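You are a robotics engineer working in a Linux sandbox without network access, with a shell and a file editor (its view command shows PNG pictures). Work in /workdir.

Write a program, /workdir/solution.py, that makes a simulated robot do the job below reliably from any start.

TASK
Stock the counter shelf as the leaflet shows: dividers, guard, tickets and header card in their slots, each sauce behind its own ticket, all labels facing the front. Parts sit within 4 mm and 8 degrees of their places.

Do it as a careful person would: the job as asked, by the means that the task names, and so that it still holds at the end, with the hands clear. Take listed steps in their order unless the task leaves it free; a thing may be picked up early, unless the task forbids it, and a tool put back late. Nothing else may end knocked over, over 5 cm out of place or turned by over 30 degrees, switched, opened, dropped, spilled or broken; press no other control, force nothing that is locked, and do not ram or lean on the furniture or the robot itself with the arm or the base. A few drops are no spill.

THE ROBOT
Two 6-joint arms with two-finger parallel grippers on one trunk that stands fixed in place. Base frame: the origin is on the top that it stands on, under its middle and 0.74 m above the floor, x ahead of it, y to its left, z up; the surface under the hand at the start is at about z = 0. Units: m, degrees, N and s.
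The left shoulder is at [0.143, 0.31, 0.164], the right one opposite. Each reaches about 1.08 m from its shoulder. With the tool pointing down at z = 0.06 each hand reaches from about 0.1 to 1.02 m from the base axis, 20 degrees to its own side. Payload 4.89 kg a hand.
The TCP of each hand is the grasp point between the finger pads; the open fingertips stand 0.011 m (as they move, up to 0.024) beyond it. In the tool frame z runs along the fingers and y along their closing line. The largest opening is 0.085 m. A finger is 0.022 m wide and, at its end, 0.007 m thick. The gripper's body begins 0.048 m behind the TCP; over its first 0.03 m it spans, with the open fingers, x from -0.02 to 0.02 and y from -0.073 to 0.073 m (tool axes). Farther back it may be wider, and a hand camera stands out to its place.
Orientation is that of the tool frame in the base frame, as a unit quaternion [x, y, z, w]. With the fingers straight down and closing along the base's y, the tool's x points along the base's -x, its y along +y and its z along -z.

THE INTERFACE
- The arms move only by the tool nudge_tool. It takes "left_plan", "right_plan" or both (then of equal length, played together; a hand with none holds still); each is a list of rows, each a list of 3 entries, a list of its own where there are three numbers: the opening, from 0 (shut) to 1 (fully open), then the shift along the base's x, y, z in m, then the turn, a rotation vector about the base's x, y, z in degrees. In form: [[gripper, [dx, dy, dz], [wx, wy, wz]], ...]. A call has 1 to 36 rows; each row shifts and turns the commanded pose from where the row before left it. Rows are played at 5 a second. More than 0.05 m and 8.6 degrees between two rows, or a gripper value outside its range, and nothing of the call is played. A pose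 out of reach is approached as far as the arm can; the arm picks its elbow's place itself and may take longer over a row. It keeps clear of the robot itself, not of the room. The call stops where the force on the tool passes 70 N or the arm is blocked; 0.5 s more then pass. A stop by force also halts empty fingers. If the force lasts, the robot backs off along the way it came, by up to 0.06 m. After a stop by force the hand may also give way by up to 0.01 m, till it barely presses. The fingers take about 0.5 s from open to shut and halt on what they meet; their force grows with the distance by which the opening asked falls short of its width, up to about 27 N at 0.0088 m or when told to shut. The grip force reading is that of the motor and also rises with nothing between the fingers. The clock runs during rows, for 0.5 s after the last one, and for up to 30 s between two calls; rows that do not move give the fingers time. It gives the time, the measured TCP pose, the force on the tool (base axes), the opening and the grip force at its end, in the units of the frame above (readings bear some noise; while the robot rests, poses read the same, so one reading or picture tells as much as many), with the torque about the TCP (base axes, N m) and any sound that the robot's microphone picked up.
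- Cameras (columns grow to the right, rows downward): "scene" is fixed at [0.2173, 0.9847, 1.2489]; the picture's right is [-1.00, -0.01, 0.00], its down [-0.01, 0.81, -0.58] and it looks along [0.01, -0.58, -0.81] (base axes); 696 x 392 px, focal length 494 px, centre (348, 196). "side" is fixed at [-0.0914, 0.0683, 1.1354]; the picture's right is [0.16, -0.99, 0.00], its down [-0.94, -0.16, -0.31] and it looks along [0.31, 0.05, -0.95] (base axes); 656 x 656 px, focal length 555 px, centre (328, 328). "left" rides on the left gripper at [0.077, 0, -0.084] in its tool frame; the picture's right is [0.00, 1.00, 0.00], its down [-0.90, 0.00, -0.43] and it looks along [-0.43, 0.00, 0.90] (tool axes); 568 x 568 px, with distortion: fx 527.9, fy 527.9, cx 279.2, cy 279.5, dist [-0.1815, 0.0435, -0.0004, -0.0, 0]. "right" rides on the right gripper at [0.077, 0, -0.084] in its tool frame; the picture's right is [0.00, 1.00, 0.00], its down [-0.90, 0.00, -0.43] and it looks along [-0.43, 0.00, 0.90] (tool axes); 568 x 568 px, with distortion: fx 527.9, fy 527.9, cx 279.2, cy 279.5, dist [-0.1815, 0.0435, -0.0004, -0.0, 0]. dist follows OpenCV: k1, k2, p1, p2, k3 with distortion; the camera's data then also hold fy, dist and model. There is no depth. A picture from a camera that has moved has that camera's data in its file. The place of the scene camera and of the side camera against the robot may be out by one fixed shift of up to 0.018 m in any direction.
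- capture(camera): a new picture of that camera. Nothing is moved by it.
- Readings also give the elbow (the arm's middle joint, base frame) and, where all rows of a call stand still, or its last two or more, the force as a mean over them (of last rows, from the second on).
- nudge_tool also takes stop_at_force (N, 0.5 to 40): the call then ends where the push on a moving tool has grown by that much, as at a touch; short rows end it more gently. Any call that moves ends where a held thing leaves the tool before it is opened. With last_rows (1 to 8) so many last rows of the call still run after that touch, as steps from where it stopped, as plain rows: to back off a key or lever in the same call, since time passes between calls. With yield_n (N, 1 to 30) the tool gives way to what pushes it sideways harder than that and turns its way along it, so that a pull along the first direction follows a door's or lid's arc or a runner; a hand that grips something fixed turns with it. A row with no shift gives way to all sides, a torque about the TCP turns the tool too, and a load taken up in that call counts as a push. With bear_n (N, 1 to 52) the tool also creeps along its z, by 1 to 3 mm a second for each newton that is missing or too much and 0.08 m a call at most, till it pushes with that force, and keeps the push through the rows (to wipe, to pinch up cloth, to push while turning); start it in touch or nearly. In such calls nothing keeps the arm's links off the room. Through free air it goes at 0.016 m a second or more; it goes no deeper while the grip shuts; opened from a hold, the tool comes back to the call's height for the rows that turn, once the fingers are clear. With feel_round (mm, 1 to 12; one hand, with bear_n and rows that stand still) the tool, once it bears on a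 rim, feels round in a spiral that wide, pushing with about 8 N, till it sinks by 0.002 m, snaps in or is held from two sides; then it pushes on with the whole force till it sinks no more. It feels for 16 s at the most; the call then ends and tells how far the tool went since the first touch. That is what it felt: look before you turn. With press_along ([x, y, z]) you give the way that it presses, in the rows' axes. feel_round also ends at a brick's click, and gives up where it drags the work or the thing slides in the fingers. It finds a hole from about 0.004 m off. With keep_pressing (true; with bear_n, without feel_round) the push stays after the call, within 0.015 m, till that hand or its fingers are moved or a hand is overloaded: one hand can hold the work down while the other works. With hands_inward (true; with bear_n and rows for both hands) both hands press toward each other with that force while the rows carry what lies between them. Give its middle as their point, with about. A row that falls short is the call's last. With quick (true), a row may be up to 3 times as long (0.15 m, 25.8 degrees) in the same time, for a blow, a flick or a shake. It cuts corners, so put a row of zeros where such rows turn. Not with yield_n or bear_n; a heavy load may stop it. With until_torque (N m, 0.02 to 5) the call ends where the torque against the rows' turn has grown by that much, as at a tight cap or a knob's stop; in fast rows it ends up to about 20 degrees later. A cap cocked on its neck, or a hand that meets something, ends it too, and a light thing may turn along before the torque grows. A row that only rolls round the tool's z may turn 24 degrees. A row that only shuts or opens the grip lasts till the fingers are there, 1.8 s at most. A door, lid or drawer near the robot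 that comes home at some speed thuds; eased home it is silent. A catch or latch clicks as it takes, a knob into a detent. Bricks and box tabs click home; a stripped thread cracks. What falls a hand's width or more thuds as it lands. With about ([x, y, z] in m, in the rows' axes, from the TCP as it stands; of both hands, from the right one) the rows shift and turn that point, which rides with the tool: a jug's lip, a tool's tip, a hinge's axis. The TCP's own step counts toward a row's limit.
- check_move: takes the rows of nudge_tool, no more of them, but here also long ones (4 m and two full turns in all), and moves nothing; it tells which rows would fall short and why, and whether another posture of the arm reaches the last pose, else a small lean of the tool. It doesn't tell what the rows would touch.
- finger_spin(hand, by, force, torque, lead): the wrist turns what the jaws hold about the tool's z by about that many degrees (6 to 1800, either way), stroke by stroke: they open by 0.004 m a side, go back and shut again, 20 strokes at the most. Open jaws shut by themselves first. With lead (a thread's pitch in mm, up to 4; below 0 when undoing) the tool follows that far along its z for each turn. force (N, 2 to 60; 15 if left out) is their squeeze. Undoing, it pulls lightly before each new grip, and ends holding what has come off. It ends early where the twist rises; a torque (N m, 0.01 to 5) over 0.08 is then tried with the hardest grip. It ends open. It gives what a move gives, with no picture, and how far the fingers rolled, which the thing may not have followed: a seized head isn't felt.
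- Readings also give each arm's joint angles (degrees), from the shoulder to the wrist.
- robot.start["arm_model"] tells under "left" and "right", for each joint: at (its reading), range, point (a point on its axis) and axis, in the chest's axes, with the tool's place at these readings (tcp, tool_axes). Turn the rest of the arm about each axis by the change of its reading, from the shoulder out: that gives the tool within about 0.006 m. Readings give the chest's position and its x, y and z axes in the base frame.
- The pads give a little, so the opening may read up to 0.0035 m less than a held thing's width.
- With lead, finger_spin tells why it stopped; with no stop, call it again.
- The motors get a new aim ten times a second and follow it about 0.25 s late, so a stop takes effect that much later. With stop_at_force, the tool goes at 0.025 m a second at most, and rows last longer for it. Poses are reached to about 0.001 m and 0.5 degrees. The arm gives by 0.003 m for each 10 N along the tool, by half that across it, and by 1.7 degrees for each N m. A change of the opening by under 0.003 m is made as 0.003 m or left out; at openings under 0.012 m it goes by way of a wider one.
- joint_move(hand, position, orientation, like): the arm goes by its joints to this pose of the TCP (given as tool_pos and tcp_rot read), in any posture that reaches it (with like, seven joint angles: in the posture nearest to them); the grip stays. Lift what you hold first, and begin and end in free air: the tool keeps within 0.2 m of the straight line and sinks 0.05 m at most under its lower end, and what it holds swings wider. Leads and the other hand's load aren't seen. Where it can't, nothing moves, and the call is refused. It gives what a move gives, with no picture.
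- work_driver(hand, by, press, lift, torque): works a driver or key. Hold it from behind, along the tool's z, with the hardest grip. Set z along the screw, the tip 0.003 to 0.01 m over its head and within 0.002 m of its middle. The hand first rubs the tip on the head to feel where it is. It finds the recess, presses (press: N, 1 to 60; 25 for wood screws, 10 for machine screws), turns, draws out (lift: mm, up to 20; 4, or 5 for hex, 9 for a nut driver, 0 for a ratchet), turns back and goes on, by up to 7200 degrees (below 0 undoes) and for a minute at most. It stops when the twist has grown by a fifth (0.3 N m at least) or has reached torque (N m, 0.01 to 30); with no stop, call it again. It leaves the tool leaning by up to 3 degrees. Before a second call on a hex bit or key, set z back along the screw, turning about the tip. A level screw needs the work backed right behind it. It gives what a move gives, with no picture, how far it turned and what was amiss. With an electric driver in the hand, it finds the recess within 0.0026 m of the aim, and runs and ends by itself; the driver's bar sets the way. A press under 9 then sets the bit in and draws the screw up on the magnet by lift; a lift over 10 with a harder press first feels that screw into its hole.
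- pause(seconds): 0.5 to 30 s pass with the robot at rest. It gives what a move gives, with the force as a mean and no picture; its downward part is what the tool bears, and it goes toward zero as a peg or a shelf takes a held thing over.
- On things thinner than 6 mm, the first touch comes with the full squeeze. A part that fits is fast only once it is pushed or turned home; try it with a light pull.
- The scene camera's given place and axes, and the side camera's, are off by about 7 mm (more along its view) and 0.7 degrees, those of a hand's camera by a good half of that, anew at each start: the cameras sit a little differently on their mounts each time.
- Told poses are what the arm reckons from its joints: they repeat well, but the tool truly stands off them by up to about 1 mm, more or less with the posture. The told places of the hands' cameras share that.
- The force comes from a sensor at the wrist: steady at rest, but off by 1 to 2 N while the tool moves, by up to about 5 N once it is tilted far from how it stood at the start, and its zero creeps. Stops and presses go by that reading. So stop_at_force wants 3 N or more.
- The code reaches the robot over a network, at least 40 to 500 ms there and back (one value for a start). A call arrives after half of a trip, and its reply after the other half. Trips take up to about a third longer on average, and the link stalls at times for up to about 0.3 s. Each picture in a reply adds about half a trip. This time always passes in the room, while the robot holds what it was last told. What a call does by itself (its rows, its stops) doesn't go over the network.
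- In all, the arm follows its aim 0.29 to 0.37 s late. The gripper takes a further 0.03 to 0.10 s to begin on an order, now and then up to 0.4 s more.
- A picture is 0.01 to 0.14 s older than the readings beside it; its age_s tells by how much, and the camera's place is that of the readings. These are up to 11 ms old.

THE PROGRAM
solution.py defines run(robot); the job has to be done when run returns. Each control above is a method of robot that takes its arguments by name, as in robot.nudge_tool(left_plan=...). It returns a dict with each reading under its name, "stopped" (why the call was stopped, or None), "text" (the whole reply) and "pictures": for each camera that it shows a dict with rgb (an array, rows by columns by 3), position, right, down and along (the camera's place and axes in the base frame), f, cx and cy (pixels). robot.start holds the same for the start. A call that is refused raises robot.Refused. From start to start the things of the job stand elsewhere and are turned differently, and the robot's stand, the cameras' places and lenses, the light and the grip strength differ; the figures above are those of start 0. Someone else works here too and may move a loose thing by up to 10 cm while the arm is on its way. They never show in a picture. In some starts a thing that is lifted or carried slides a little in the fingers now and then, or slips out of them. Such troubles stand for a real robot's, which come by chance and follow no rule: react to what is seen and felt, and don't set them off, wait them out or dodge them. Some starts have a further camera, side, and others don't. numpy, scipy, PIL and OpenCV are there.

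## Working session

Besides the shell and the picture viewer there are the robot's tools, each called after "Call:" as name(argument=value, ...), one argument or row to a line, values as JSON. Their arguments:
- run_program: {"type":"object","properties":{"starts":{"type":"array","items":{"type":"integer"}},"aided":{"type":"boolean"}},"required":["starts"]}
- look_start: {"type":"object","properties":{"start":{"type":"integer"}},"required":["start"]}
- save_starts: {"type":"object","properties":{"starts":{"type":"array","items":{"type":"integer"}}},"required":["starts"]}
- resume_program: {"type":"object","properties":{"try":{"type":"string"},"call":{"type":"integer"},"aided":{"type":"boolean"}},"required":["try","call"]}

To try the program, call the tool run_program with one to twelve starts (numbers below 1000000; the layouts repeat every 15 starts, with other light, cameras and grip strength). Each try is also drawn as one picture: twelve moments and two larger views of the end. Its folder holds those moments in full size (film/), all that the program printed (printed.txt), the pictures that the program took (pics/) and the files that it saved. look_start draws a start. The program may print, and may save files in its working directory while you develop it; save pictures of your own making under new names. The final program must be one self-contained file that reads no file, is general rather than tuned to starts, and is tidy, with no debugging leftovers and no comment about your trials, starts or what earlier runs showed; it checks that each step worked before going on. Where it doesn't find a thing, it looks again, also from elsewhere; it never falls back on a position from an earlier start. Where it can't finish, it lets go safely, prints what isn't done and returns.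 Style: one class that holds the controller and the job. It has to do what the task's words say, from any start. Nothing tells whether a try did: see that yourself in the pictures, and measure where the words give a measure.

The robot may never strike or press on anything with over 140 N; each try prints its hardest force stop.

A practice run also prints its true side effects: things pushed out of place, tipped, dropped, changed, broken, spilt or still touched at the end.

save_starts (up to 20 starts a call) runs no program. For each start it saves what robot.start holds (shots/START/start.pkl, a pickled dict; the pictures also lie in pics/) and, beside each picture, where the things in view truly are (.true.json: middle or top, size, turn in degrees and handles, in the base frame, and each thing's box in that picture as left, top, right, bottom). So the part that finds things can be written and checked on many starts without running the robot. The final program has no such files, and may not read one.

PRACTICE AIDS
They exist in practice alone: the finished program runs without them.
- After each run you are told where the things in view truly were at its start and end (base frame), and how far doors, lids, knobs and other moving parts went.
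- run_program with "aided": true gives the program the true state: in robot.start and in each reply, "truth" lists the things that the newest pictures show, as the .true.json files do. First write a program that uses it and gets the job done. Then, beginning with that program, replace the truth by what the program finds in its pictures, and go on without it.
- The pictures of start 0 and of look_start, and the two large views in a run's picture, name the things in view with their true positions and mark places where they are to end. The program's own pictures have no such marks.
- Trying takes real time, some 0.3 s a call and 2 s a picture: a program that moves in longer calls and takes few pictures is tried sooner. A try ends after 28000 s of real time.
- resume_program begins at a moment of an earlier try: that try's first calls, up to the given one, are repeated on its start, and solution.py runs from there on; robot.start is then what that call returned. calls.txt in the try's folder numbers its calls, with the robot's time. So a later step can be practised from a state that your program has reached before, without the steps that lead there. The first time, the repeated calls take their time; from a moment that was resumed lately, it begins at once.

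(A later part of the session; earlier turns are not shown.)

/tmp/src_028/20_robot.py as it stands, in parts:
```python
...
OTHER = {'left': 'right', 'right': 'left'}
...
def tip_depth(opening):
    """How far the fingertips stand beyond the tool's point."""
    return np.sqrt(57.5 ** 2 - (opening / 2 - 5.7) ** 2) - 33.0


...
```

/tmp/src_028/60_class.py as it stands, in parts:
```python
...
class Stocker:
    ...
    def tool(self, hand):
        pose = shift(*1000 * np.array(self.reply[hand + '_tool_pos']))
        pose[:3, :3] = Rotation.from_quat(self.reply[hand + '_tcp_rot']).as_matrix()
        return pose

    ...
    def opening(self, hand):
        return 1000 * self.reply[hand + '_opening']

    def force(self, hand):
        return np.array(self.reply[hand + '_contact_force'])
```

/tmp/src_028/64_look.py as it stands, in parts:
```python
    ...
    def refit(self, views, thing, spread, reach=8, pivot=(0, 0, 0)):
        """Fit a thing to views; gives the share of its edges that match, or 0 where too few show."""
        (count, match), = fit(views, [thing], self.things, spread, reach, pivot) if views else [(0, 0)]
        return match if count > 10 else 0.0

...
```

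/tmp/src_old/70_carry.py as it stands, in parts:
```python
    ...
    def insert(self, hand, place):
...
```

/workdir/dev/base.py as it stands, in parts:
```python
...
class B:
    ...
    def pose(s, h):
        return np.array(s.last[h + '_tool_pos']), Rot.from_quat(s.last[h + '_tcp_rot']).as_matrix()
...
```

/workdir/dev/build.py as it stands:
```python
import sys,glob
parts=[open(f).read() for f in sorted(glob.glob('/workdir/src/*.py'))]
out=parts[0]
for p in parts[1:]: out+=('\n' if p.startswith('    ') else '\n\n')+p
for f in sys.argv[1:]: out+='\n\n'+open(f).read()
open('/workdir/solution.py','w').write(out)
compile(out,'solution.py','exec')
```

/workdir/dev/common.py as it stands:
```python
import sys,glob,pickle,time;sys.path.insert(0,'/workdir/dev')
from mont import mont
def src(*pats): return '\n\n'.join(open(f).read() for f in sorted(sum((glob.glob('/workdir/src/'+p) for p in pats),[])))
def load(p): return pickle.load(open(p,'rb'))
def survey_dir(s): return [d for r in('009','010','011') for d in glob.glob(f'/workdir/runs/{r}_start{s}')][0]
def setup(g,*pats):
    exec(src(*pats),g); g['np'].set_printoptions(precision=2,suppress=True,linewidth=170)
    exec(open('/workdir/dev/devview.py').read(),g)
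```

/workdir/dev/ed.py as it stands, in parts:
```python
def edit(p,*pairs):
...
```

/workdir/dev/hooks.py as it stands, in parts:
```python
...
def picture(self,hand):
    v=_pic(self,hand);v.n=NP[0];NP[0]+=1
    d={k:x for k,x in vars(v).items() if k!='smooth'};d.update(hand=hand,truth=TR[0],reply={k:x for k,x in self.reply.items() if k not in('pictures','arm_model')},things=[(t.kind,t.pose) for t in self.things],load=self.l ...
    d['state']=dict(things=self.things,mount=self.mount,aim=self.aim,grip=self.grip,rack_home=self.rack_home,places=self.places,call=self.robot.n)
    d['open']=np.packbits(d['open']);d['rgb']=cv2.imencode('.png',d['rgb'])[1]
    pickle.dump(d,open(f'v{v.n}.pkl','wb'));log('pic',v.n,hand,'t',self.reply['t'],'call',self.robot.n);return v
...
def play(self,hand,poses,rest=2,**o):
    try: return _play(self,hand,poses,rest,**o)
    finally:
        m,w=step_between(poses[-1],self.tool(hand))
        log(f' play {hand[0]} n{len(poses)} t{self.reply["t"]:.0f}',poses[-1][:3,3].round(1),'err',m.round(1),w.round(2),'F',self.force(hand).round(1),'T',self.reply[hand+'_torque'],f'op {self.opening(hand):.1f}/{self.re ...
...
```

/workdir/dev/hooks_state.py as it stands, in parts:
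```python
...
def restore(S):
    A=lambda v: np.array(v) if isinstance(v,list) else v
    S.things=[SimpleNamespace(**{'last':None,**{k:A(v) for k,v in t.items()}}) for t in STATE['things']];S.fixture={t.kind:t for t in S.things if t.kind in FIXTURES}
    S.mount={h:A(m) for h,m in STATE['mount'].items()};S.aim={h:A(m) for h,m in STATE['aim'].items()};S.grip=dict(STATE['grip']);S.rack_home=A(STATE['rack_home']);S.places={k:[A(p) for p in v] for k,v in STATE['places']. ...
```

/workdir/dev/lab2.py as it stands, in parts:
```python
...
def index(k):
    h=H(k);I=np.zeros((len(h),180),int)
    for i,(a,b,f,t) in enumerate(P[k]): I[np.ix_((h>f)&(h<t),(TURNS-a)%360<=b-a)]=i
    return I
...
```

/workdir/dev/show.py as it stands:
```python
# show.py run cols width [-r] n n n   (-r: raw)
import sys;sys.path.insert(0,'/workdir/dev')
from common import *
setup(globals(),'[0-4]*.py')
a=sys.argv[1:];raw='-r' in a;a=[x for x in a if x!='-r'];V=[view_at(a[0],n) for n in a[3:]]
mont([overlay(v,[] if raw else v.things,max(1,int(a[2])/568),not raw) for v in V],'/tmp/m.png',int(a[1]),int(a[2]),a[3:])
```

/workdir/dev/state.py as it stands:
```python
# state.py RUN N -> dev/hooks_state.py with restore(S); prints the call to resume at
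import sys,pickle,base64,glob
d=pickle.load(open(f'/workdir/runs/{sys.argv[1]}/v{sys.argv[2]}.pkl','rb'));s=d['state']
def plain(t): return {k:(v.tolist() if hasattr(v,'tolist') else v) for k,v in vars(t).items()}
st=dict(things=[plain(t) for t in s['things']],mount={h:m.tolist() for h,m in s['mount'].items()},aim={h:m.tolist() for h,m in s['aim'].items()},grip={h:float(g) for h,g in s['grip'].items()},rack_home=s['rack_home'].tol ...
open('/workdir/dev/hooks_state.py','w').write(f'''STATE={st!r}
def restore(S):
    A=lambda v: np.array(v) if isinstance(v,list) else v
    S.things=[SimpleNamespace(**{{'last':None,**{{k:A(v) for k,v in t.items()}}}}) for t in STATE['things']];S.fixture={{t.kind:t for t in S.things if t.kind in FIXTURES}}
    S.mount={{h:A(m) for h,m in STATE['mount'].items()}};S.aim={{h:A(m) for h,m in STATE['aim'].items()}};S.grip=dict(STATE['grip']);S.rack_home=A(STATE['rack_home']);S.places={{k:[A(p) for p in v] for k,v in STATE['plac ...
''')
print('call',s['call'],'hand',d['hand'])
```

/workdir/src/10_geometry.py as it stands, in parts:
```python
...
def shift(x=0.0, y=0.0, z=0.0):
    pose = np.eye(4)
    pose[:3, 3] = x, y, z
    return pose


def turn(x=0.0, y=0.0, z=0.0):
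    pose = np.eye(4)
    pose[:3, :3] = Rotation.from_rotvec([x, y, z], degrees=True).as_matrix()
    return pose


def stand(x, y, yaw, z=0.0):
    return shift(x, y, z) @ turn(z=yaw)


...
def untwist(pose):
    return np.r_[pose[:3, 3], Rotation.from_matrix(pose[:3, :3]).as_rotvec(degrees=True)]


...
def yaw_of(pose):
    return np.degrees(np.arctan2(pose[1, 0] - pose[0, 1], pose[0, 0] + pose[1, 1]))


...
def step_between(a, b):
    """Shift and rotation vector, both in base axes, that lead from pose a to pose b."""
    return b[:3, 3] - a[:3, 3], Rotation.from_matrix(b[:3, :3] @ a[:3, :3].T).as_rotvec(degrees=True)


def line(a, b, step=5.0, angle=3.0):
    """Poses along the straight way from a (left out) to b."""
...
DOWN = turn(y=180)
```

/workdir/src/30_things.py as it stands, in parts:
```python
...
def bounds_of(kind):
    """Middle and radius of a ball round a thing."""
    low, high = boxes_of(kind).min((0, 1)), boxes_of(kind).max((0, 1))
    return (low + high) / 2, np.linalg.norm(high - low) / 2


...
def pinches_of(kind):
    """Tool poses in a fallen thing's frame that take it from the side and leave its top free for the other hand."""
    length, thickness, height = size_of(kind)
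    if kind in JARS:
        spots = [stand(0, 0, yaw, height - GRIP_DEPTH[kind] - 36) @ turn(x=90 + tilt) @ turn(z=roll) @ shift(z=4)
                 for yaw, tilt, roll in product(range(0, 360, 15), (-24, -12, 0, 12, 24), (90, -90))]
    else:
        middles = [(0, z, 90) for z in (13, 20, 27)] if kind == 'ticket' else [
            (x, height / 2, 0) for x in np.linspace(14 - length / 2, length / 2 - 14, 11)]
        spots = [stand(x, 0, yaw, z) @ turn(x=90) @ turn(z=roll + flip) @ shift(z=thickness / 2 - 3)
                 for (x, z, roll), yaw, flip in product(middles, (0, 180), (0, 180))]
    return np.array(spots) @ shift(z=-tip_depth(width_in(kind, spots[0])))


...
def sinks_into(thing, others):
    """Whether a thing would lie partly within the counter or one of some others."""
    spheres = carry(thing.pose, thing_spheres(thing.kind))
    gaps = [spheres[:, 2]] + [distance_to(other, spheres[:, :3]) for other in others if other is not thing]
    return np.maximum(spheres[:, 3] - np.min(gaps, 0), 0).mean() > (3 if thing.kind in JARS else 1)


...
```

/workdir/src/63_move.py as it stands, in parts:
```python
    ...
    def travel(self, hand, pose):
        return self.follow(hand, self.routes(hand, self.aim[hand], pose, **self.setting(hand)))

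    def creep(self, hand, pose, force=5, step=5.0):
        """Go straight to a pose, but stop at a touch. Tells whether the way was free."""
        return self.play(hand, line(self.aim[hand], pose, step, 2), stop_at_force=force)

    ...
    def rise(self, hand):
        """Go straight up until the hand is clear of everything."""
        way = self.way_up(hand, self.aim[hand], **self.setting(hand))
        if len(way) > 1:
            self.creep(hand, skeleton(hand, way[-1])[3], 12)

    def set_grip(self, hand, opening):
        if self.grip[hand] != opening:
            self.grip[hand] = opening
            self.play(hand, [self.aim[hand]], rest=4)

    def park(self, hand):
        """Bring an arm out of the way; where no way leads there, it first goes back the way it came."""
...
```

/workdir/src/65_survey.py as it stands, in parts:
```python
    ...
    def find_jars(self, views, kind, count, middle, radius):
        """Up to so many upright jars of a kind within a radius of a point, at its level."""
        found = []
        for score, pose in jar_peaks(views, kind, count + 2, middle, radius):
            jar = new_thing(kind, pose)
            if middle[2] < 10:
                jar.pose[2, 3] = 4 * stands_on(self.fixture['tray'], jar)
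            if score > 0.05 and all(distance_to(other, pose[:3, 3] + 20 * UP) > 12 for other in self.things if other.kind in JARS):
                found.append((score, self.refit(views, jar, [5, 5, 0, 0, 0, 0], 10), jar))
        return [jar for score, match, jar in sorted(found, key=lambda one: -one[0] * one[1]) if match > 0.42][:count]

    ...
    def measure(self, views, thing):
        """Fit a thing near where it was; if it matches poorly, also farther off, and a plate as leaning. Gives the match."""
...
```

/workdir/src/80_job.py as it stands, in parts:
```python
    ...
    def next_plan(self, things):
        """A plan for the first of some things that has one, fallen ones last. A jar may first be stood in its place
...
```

```bash
cd /workdir; python3 - <<'E'
import sys;sys.path.insert(0,'dev')
from ed import edit
edit('65_survey.py',("""                found.append((score, self.refit(views, jar, [5, 5, 0, 0, 0, 0], 10), jar))
        return [jar for score, match, jar in sorted(found, key=lambda one: -one[0] * one[1]) if match > 0.42][:count]""",
"""                match = self.refit(views, jar, [5, 5, 0, 0, 0, 0], 10)
                if match > 0.42 and not sinks_into(jar, self.fixture.values()):
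                    found.append((score * match, jar))
        return [jar for _, jar in sorted(found, key=lambda one: -one[0])][:count]"""))
edit('30_things.py',("np.linspace(14 - length / 2, length / 2 - 14, 11)","np.linspace(9 - length / 2, length / 2 - 9, 13)"))
E
python3 dev/state.py 039_start8 102
cat > dev/hooks_test.py <<'E'
def work(self):
    restore(self);hand='left'
    t=[t for t in self.things if t.name=='sesame ticket'][0]
    P=pinches_of('ticket');P=[p for p in P if abs(p[2,3]-20)<1 and (t.pose@p)[2,2]<0]
    P.sort(key=lambda p:np.linalg.norm(step_between(self.aim[hand],t.pose@p)[1]));p=P[0]
    def feel():
        return np.r_[self.force(hand),1000*np.array(self.reply[hand+'_torque'])]
    for rep in range(3):
      for press,roll,short in [(0.7,0,3),(-0.2,0,3),(2.2,0,3),(4,0,3),(0.7,0.6,3),(0.7,-0.6,3),(0.7,0,1.5),(2.2,0,1.5)]:
        self.set_grip(hand,64);self.play(hand,line(self.aim[hand],t.pose@p@shift(z=-62),15))
        v=[self.picture(hand)];self.refit(v,t,[3,3,0,0,1.5,0],20,bounds_of('ticket')[0]) if 0 else self.measure(v,t)
        g=t.pose@p;g=shift(*g[:3,3])@turn(z=yaw_of(g@DOWN))@DOWN@turn(x=roll);g[2,3]=31
        self.play(hand,line(self.aim[hand],g,12));f0=feel()
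        self.creep(hand,g@shift(z=9),3,0.7);z0=self.tool(hand)[2,3];a=self.aim[hand]
        self.play(hand,[a@shift(z=1.5)],rest=3);f1=feel()-f0;R=self.tool(hand)[:3,:3];F,T=f1[:3]@R,f1[3:]@R
        self.play(hand,[a@shift(z=tip_depth(64)-tip_depth(56)+press)])
        self.set_grip(hand,56-short);f2=feel()-f0;F2,T2=f2[:3]@R,f2[3:]@R;o=self.opening(hand),self.reply[hand+'_grip_force'];b=self.aim[hand]
        self.play(hand,[shift(z=6)@b]);o2=self.opening(hand),self.reply[hand+'_grip_force'];self.play(hand,[b@shift(z=-press)])
        print(f'press {press} roll {roll} short {short} z0 {z0:.1f} open F{F[2]:.1f} lever y {T[0]/F[2]:.0f} x {-T[1]/F[2]:.0f} | shut F{F2[2]:.1f} y {T2[0]/F2[2]:.0f} op {o[0]:.1f}/{o[1]:.0f} lifted {o2[0]:.1f}/{o2[1]:.0f}',t.pose[:3,3].round(1))
Stocker.work=work
E
python3 dev/build.py dev/hooks.py dev/hooks_state.py dev/hooks_test.py
```

```text
call 554 hand left
```

Call:
resume_program(
  try="039_start8",
  call=554,
)

```text
start 8: the program ran to its end; ended at 1974 s after 239 calls; force stops 0; side effects: none; picture: runs/040_start8/film.png
truly, at the start (base frame, m): shelf divider middle [0.378, -0.294, 0.032], turned -4.0 degrees; shelf divider middle [0.375, -0.342, 0.032], turned -4.0 degrees; shelf divider middle [0.372, -0.39, 0.032], turned -4.0 degrees; front guard middle [0.321, -0.486, 0.022], turned -4.0 degrees; header card middle [0.323, -0.441, 0.046], turned -4.0 degrees; peanut butter price ticket middle [0.192, -0.373, 0.028], turned -94.0 degrees; sesame paste price ticket middle [0.254, -0.376, 0.028], turned -94.0 degrees; hot pot dip price ticket middle [0.197, -0.295, 0.028], turned -94.0 degrees; oyster sauce price ticket middle [0.259, -0.299, 0.028], turned -94.0 degrees; small sesame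 paste jar middle [0.218, 0.408, 0.044], turned -37.0 degrees; small peanut butter jar middle [0.222, 0.33, 0.044], turned -122.0 degrees; small hot pot dip jar middle [0.226, 0.253, 0.052], turned -12.0 degrees; small peanut butter jar middle [0.296, 0.412, 0.044], turned -167.0 degrees; small sesame paste jar middle [0.3, 0.334, 0.044], turned -107.0 degrees; small hot pot dip jar middle [0.304, 0.256, 0.052], turned -72.0 degrees; small oyster sauce bottle middle [0.378, 0.338, 0.063], turned -142.0 degrees
truly, at the end (base frame, m): shelf divider middle [0.339, -0.106, 0.074], turned 0.0 degrees; shelf divider middle [0.339, -0.03, 0.074], turned 0.0 degrees; shelf divider middle [0.339, 0.046, 0.074], turned 0.0 degrees; front guard middle [0.27, -0.03, 0.064], turned -90.0 degrees; header card middle [0.411, -0.03, 0.188], turned -90.0 degrees; peanut butter price ticket middle [0.236, 0.084, 0.028], turned -90.0 degrees; sesame paste price ticket middle [0.283, -0.388, 0.009], turned -94.0 degrees; hot pot dip price ticket middle [0.236, -0.068, 0.028], turned -90.0 degrees; oyster sauce price ticket middle [0.286, -0.331, 0.009], turned -94.0 degrees; small sesame paste jar middle [0.218, 0.408, 0.044], turned -37.0 degrees; small peanut butter jar middle [0.222, 0.33, 0.044], turned -122.0 degrees; small hot pot dip jar middle [0.226, 0.253, 0.052], turned -12.0 degrees; small peanut butter jar middle [0.296, 0.412, 0.044], turned -167.0 degrees; small sesame paste jar middle [0.3, 0.334, 0.044], turned -107.0 degrees; small hot pot dip jar middle [0.304, 0.256, 0.052], turned -72.0 degrees; small oyster sauce bottle middle [0.378, 0.338, 0.063], turned -142.0 degrees
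open F-2.3 lever y 26 x -8 | shut F-2.6 y 46 op 53.6/1 lifted 53.3/0 [ 301.8 -374.3    9.2]
press 0.7 roll -0.6 short 3 z0 26.8 open F-3.5 lever y 43 x -10 | shut F-3.8 y -7 op 53.6/1 lifted 53.3/0 [ 301.8 -377.     9.7]
press 0.7 roll 0 short 1.5 z0 27.1 open F-4.0 lever y 22 x 8 | shut F-2.8 y 17 op 54.9/0 lifted 54.2/0 [ 301.7 -377.5    9.8]
press 2.2 roll 0 short 1.5 z0 27.0 open F-3.6 lever y 47 x 8 | shut F-5.4 y 43 op 54.9/1 lifted 54.2/0 [ 301.8 -379.6    9.5]
press 0.7 roll 0 short 3 z0 27.1 open F-3.1 lever y 3 x 16 | shut F-2.6 y -45 op 52.7/0 lifted 52.7/0 [ 302.1 -382.3    9.4]
press -0.2 roll 0 short 3 z0 27.0 open F-2.6 lever y 55 x -21 | shut F-1.3 y 68 op 52.7/0 lifted 52.7/0 [ 303.7 -383.5    9.7]
press 2.2 roll 0 short 3 z0 27.2 open F-3.3 lever y -16 x 11 | shut F-5.4 y -7 op 53.3/1 lifted 52.7/0 [ 303.9 -383.     9.2]
press 4 roll 0 short 3 z0 27.5 open F-2.4 lever y -16 x -5 | shut F-9.7 y 7 op 53.6/1 lifted 53.3/0 [ 303.2 -387.4    7.6]
press 0.7 roll 0.6 short 3 z0 27.5 open F-2.4 lever y 35 x -36 | shut F-2.2 y 22 op 53.6/0 lifted 53.3/0 [ 303.  -388.6    7.8]
press 0.7 roll -0.6 short 3 z0 31.2 open F-1.8 lever y -38 x -19 | shut F1.0 y 44 op 53.3/0 lifted 53.3/0 [ 303.1 -392.6    8.5]
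press 0.7 roll 0 short 1.5 z0 31.0 open F-2.4 lever y -34 x 15 | shut F0.1 y 1038 op 54.2/0 lifted 54.2/0 [ 302.9 -392.3    8.8]
press 2.2 roll 0 short 1.5 z0 30.8 open F-1.8 lever y -29 x 21 | shut F1.0 y 1 op 54.2/0 lifted 54.2/0 [ 303.1 -392.3    9. ]
press 0.7 roll 0 short 3 z0 30.8 open F-2.3 lever y 4 x 9 | shut F0.1 y -624 op 53.3/0 lifted 53.6/0 [ 303.1 -392.1    8.7]
press -0.2 roll 0 short 3 z0 30.8 open F-2.9 lever y -35 x 5 | shut F0.4 y -190 op 53.3/0 lifted 53.6/0 [ 302.9 -392.3    8.8]
press 2.2 roll 0 short 3 z0 30.7 open F-2.8 lever y -25 x 2 | shut F0.4 y -141 op 53.3/0 lifted 53.6/0 [ 303.  -392.4    8.8]
press 4 roll 0 short 3 z0 31.1 open F-2.6 lever y -42 x -3 | shut F-7.3 y -52 op 53.3/2 lifted 52.7/0 [ 303.1 -390.9    9. ]
press 0.7 roll 0.6 short 3 z0 30.4 open F-2.3 lever y -26 x 3 | shut F-0.3 y 167 op 52.4/0 lifted 52.4/0 [ 303.5 -389.7    8.9]
press 0.7 roll -0.6 short 3 z0 31.7 open F-1.7 lever y -31 x 21 | shut F1.8 y -7 op 52.4/0 lifted 52.4/0 [ 303.6 -389.1    8.8]
press 0.7 roll 0 short 1.5 z0 31.2 open F-1.5 lever y -40 x -3 | shut F1.3 y -34 op 54.2/0 lifted 54.2/0 [ 303.5 -389.2    8.9]
press 2.2 roll 0 short 1.5 z0 30.9 open F-2.9 lever y 4 x -10 | shut F-0.1 y 449 op 54.2/0 lifted 54.9/0 [ 303.6 -388.9    8.8]
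```

```bash
cd /workdir; head -6 runs/040_start8/printed.txt; python3 dev/show.py 040_start8 3 420 -r 0 2 4 6 10 20 >/dev/null
```

```text
press 0.7 roll 0 short 3 z0 25.5 open F-2.3 lever y -10 x 26 | shut F-4.4 y -28 op 53.6/0 lifted 53.6/0 [ 301.8 -378.     9.7]
press -0.2 roll 0 short 3 z0 25.9 open F-1.8 lever y 48 x 31 | shut F-2.1 y 3 op 52.7/0 lifted 52.7/0 [ 301.9 -378.6    9.7]
press 2.2 roll 0 short 3 z0 25.8 open F-2.6 lever y 16 x -7 | shut F-6.3 y 3 op 53.3/2 lifted 52.7/0 [ 302.1 -378.8    9.7]
press 4 roll 0 short 3 z0 27.1 open F-2.9 lever y 12 x -27 | shut F-9.0 y 14 op 53.6/2 lifted 53.3/0 [ 302.3 -376.5    9.6]
press 0.7 roll 0.6 short 3 z0 27.6 open F-2.3 lever y 26 x -8 | shut F-2.6 y 46 op 53.6/1 lifted 53.3/0 [ 301.8 -374.3    9.2]
press 0.7 roll -0.6 short 3 z0 26.8 open F-3.5 lever y 43 x -10 | shut F-3.8 y -7 op 53.6/1 lifted 53.3/0 [ 301.8 -377.     9.7]
```

View /tmp/m.png

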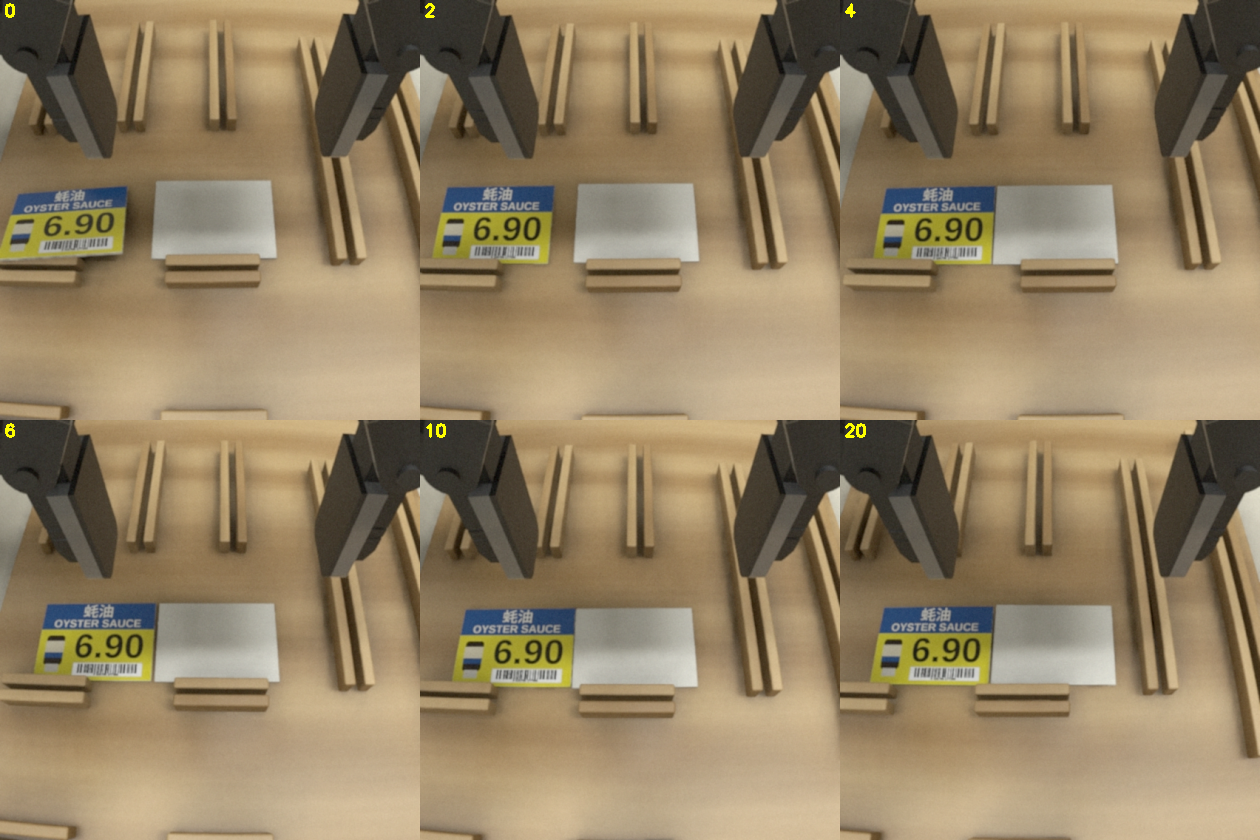

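```bash
cd /workdir; python3 dev/state.py 033_start4 7; python3 - <<'E'
s=open('/workdir/dev/hooks_test.py').read()
a=s.index("    restore(self)");b=s.index("    def feel")
s=s[:a]+"""    restore(self)
    t=[t for t in self.things if t.name=='hot pot ticket'][0]
    t.pose=stand(196.2,-135.2,-90.5,9.4)@turn(x=-90)@shift(z=-20)
    pl=self.next_plan([t]);hand=OTHER[pl.hand];p=pl.pinch;print(hand,untwist(p))
    self.park(pl.hand);self.rise(hand);self.set_grip(hand,64);self.travel(hand,t.pose@p@shift(z=-62))
"""+s[b:]
s=s.replace("v=[self.picture(hand)];self.refit(v,t,[3,3,0,0,1.5,0],20,bounds_of('ticket')[0]) if 0 else self.measure(v,t)","v=[self.picture(hand)];self.refit(v,t,[3,0,3,0,1.5,0],20,bounds_of('ticket')[0])")
s=s.replace("turn(x=-90)@shift(z=-20)","turn(x=-90)@shift(z=-20);t.pose[2,3]=8.8")
open('/workdir/dev/hooks_test.py','w').write(s)
E
python3 dev/build.py dev/hooks.py dev/hooks_state.py dev/hooks_test.py
```

```text
call 28 hand right
```

Call:
resume_program(
  try="033_start4",
  call=172,
)

```text
start 4: the program ran to its end; ended at 773 s after 246 calls; force stops 0; side effects: shelf ticket dip is still touched; picture: runs/041_start4/film.png
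truly, at the start (base frame, m): shelf divider middle [0.345, -0.156, 0.032], turned -10.0 degrees; shelf divider middle [0.337, -0.203, 0.032], turned -10.0 degrees; shelf divider middle [0.328, -0.251, 0.032], turned -10.0 degrees; front guard middle [0.266, -0.34, 0.022], turned -10.0 degrees; header card middle [0.274, -0.296, 0.046], turned -10.0 degrees; peanut butter price ticket middle [0.152, -0.213, 0.028], turned -100.0 degrees; sesame paste price ticket middle [0.213, -0.224, 0.028], turned -100.0 degrees; hot pot dip price ticket middle [0.166, -0.136, 0.028], turned -100.0 degrees; oyster sauce price ticket middle [0.227, -0.147, 0.028], turned -100.0 degrees; small sesame paste jar middle [0.27, 0.505, 0.044], turned -36.0 degrees; small peanut butter jar middle [0.274, 0.427, 0.044], turned -121.0 degrees; small hot pot dip jar middle [0.279, 0.35, 0.052], turned -11.0 degrees; small peanut butter jar middle [0.347, 0.51, 0.044], turned -166.0 degrees; small sesame paste jar middle [0.352, 0.432, 0.044], turned -106.0 degrees; small hot pot dip jar middle [0.357, 0.354, 0.052], turned -71.0 degrees; small oyster sauce bottle middle [0.43, 0.437, 0.063], turned -141.0 degrees
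truly, at the end (base frame, m): shelf divider middle [0.35, -0.159, 0.032], turned -9.0 degrees; shelf divider middle [0.342, -0.206, 0.032], turned -9.0 degrees; shelf divider middle [0.335, -0.254, 0.032], turned -9.0 degrees; front guard middle [0.276, -0.344, 0.022], turned -9.0 degrees; header card middle [0.282, -0.303, 0.046], turned -9.0 degrees; peanut butter price ticket middle [0.158, -0.218, 0.028], turned -99.0 degrees; sesame paste price ticket middle [0.219, -0.23, 0.028], turned -99.0 degrees; hot pot dip price ticket middle [0.199, -0.157, 0.011], turned -90.0 degrees; oyster sauce price ticket middle [0.233, -0.152, 0.028], turned -99.0 degrees; small sesame paste jar middle [0.27, 0.505, 0.044], turned -36.0 degrees; small peanut butter jar middle [0.274, 0.427, 0.044], turned -121.0 degrees; small hot pot dip jar middle [0.279, 0.35, 0.052], turned -11.0 degrees; small peanut butter jar middle [0.347, 0.51, 0.044], turned -166.0 degrees; small sesame paste jar middle [0.352, 0.432, 0.044], turned -106.0 degrees; small hot pot dip jar middle [0.357, 0.354, 0.052], turned -71.0 degrees; small oyster sauce bottle middle [0.43, 0.437, 0.063], turned -141.0 degrees
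 | shut F-3.6 y 53 op 55.6/17 lifted 55.6/17 [ 176.6 -141.3    8.8]
press 0.7 roll -0.6 short 3 z0 26.0 open F-2.8 lever y -47 x 14 | shut F-2.6 y -4 op 55.6/17 lifted 55.6/16 [ 177.  -142.1    8.8]
press 0.7 roll 0 short 1.5 z0 26.1 open F-2.7 lever y 26 x 4 | shut F-3.6 y 25 op 55.6/4 lifted 55.6/4 [ 176.5 -143.8    8.8]
press 2.2 roll 0 short 1.5 z0 25.8 open F-3.5 lever y -23 x 14 | shut F-0.5 y -79 op 55.6/2 lifted 55.6/2 [ 176.6 -144.3    8.8]
press 0.7 roll 0 short 3 z0 26.2 open F-3.5 lever y 17 x 14 | shut F-3.5 y -6 op 55.6/17 lifted 55.6/16 [ 177.  -145.5    8.8]
press -0.2 roll 0 short 3 z0 26.0 open F-2.7 lever y 7 x 4 | shut F0.2 y -50 op 55.6/17 lifted 55.6/17 [ 177.6 -145.8    8.8]
press 2.2 roll 0 short 3 z0 25.9 open F-2.7 lever y 15 x -33 | shut F-8.6 y 15 op 55.6/18 lifted 55.6/18 [ 177.6 -147.4    8.8]
press 4 roll 0 short 3 z0 25.9 open F-3.1 lever y 32 x -23 | shut F-11.4 y 7 op 55.6/17 lifted 55.3/17 [ 177.5 -148.8    8.8]
press 0.7 roll 0.6 short 3 z0 26.2 open F-2.4 lever y 67 x 9 | shut F-4.6 y -13 op 53.6/2 lifted 53.2/0 [ 177.1 -149.7    8.8]
press 0.7 roll -0.6 short 3 z0 26.1 open F-3.4 lever y -3 x 26 | shut F-3.6 y 0 op 55.6/16 lifted 55.6/17 [ 176.8 -147.7    8.8]
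press 0.7 roll 0 short 1.5 z0 25.7 open F-2.9 lever y 24 x 10 | shut F-4.0 y 30 op 55.6/4 lifted 55.6/3 [ 176.6 -148.3    8.8]
press 2.2 roll 0 short 1.5 z0 25.9 open F-3.2 lever y -6 x -6 | shut F-10.5 y -15 op 55.3/39 lifted 55.6/3 [ 177.  -149.2    8.8]
press 0.7 roll 0 short 3 z0 26.1 open F-3.2 lever y 3 x -3 | shut F-3.3 y 24 op 55.6/16 lifted 55.3/17 [ 178.6 -150.5    8.8]
press -0.2 roll 0 short 3 z0 26.1 open F-3.3 lever y -0 x -3 | shut F0.9 y -90 op 55.6/17 lifted 55.6/17 [ 179.6 -151.5    8.8]
press 2.2 roll 0 short 3 z0 25.9 open F-3.3 lever y 15 x -30 | shut F-5.9 y 12 op 55.6/17 lifted 55.6/17 [ 179.5 -152.4    8.8]
press 4 roll 0 short 3 z0 25.7 open F-2.9 lever y -24 x -42 | shut F-11.7 y 5 op 55.6/17 lifted 55.3/17 [ 179.8 -152.7    8.8]
press 0.7 roll 0.6 short 3 z0 26.3 open F-2.5 lever y 28 x 0 | shut F-1.7 y 53 op 55.6/17 lifted 55.6/17 [ 179.9 -153.7    8.8]
press 0.7 roll -0.6 short 3 z0 26.3 open F-2.9 lever y -38 x 10 | shut F-2.7 y -37 op 55.6/18 lifted 55.6/17 [ 179.9 -154.5    8.8]
press 0.7 roll 0 short 1.5 z0 26.1 open F-2.4 lever y -62 x -30 | shut F-3.3 y 12 op 55.6/4 lifted 55.6/4 [ 179.5 -155.7    8.8]
press 2.2 roll 0 short 1.5 z0 25.9 open F-3.0 lever y -7 x -0 | shut F-0.7 y 100 op 55.6/3 lifted 55.6/4 [ 179.1 -156.4    8.8]
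```

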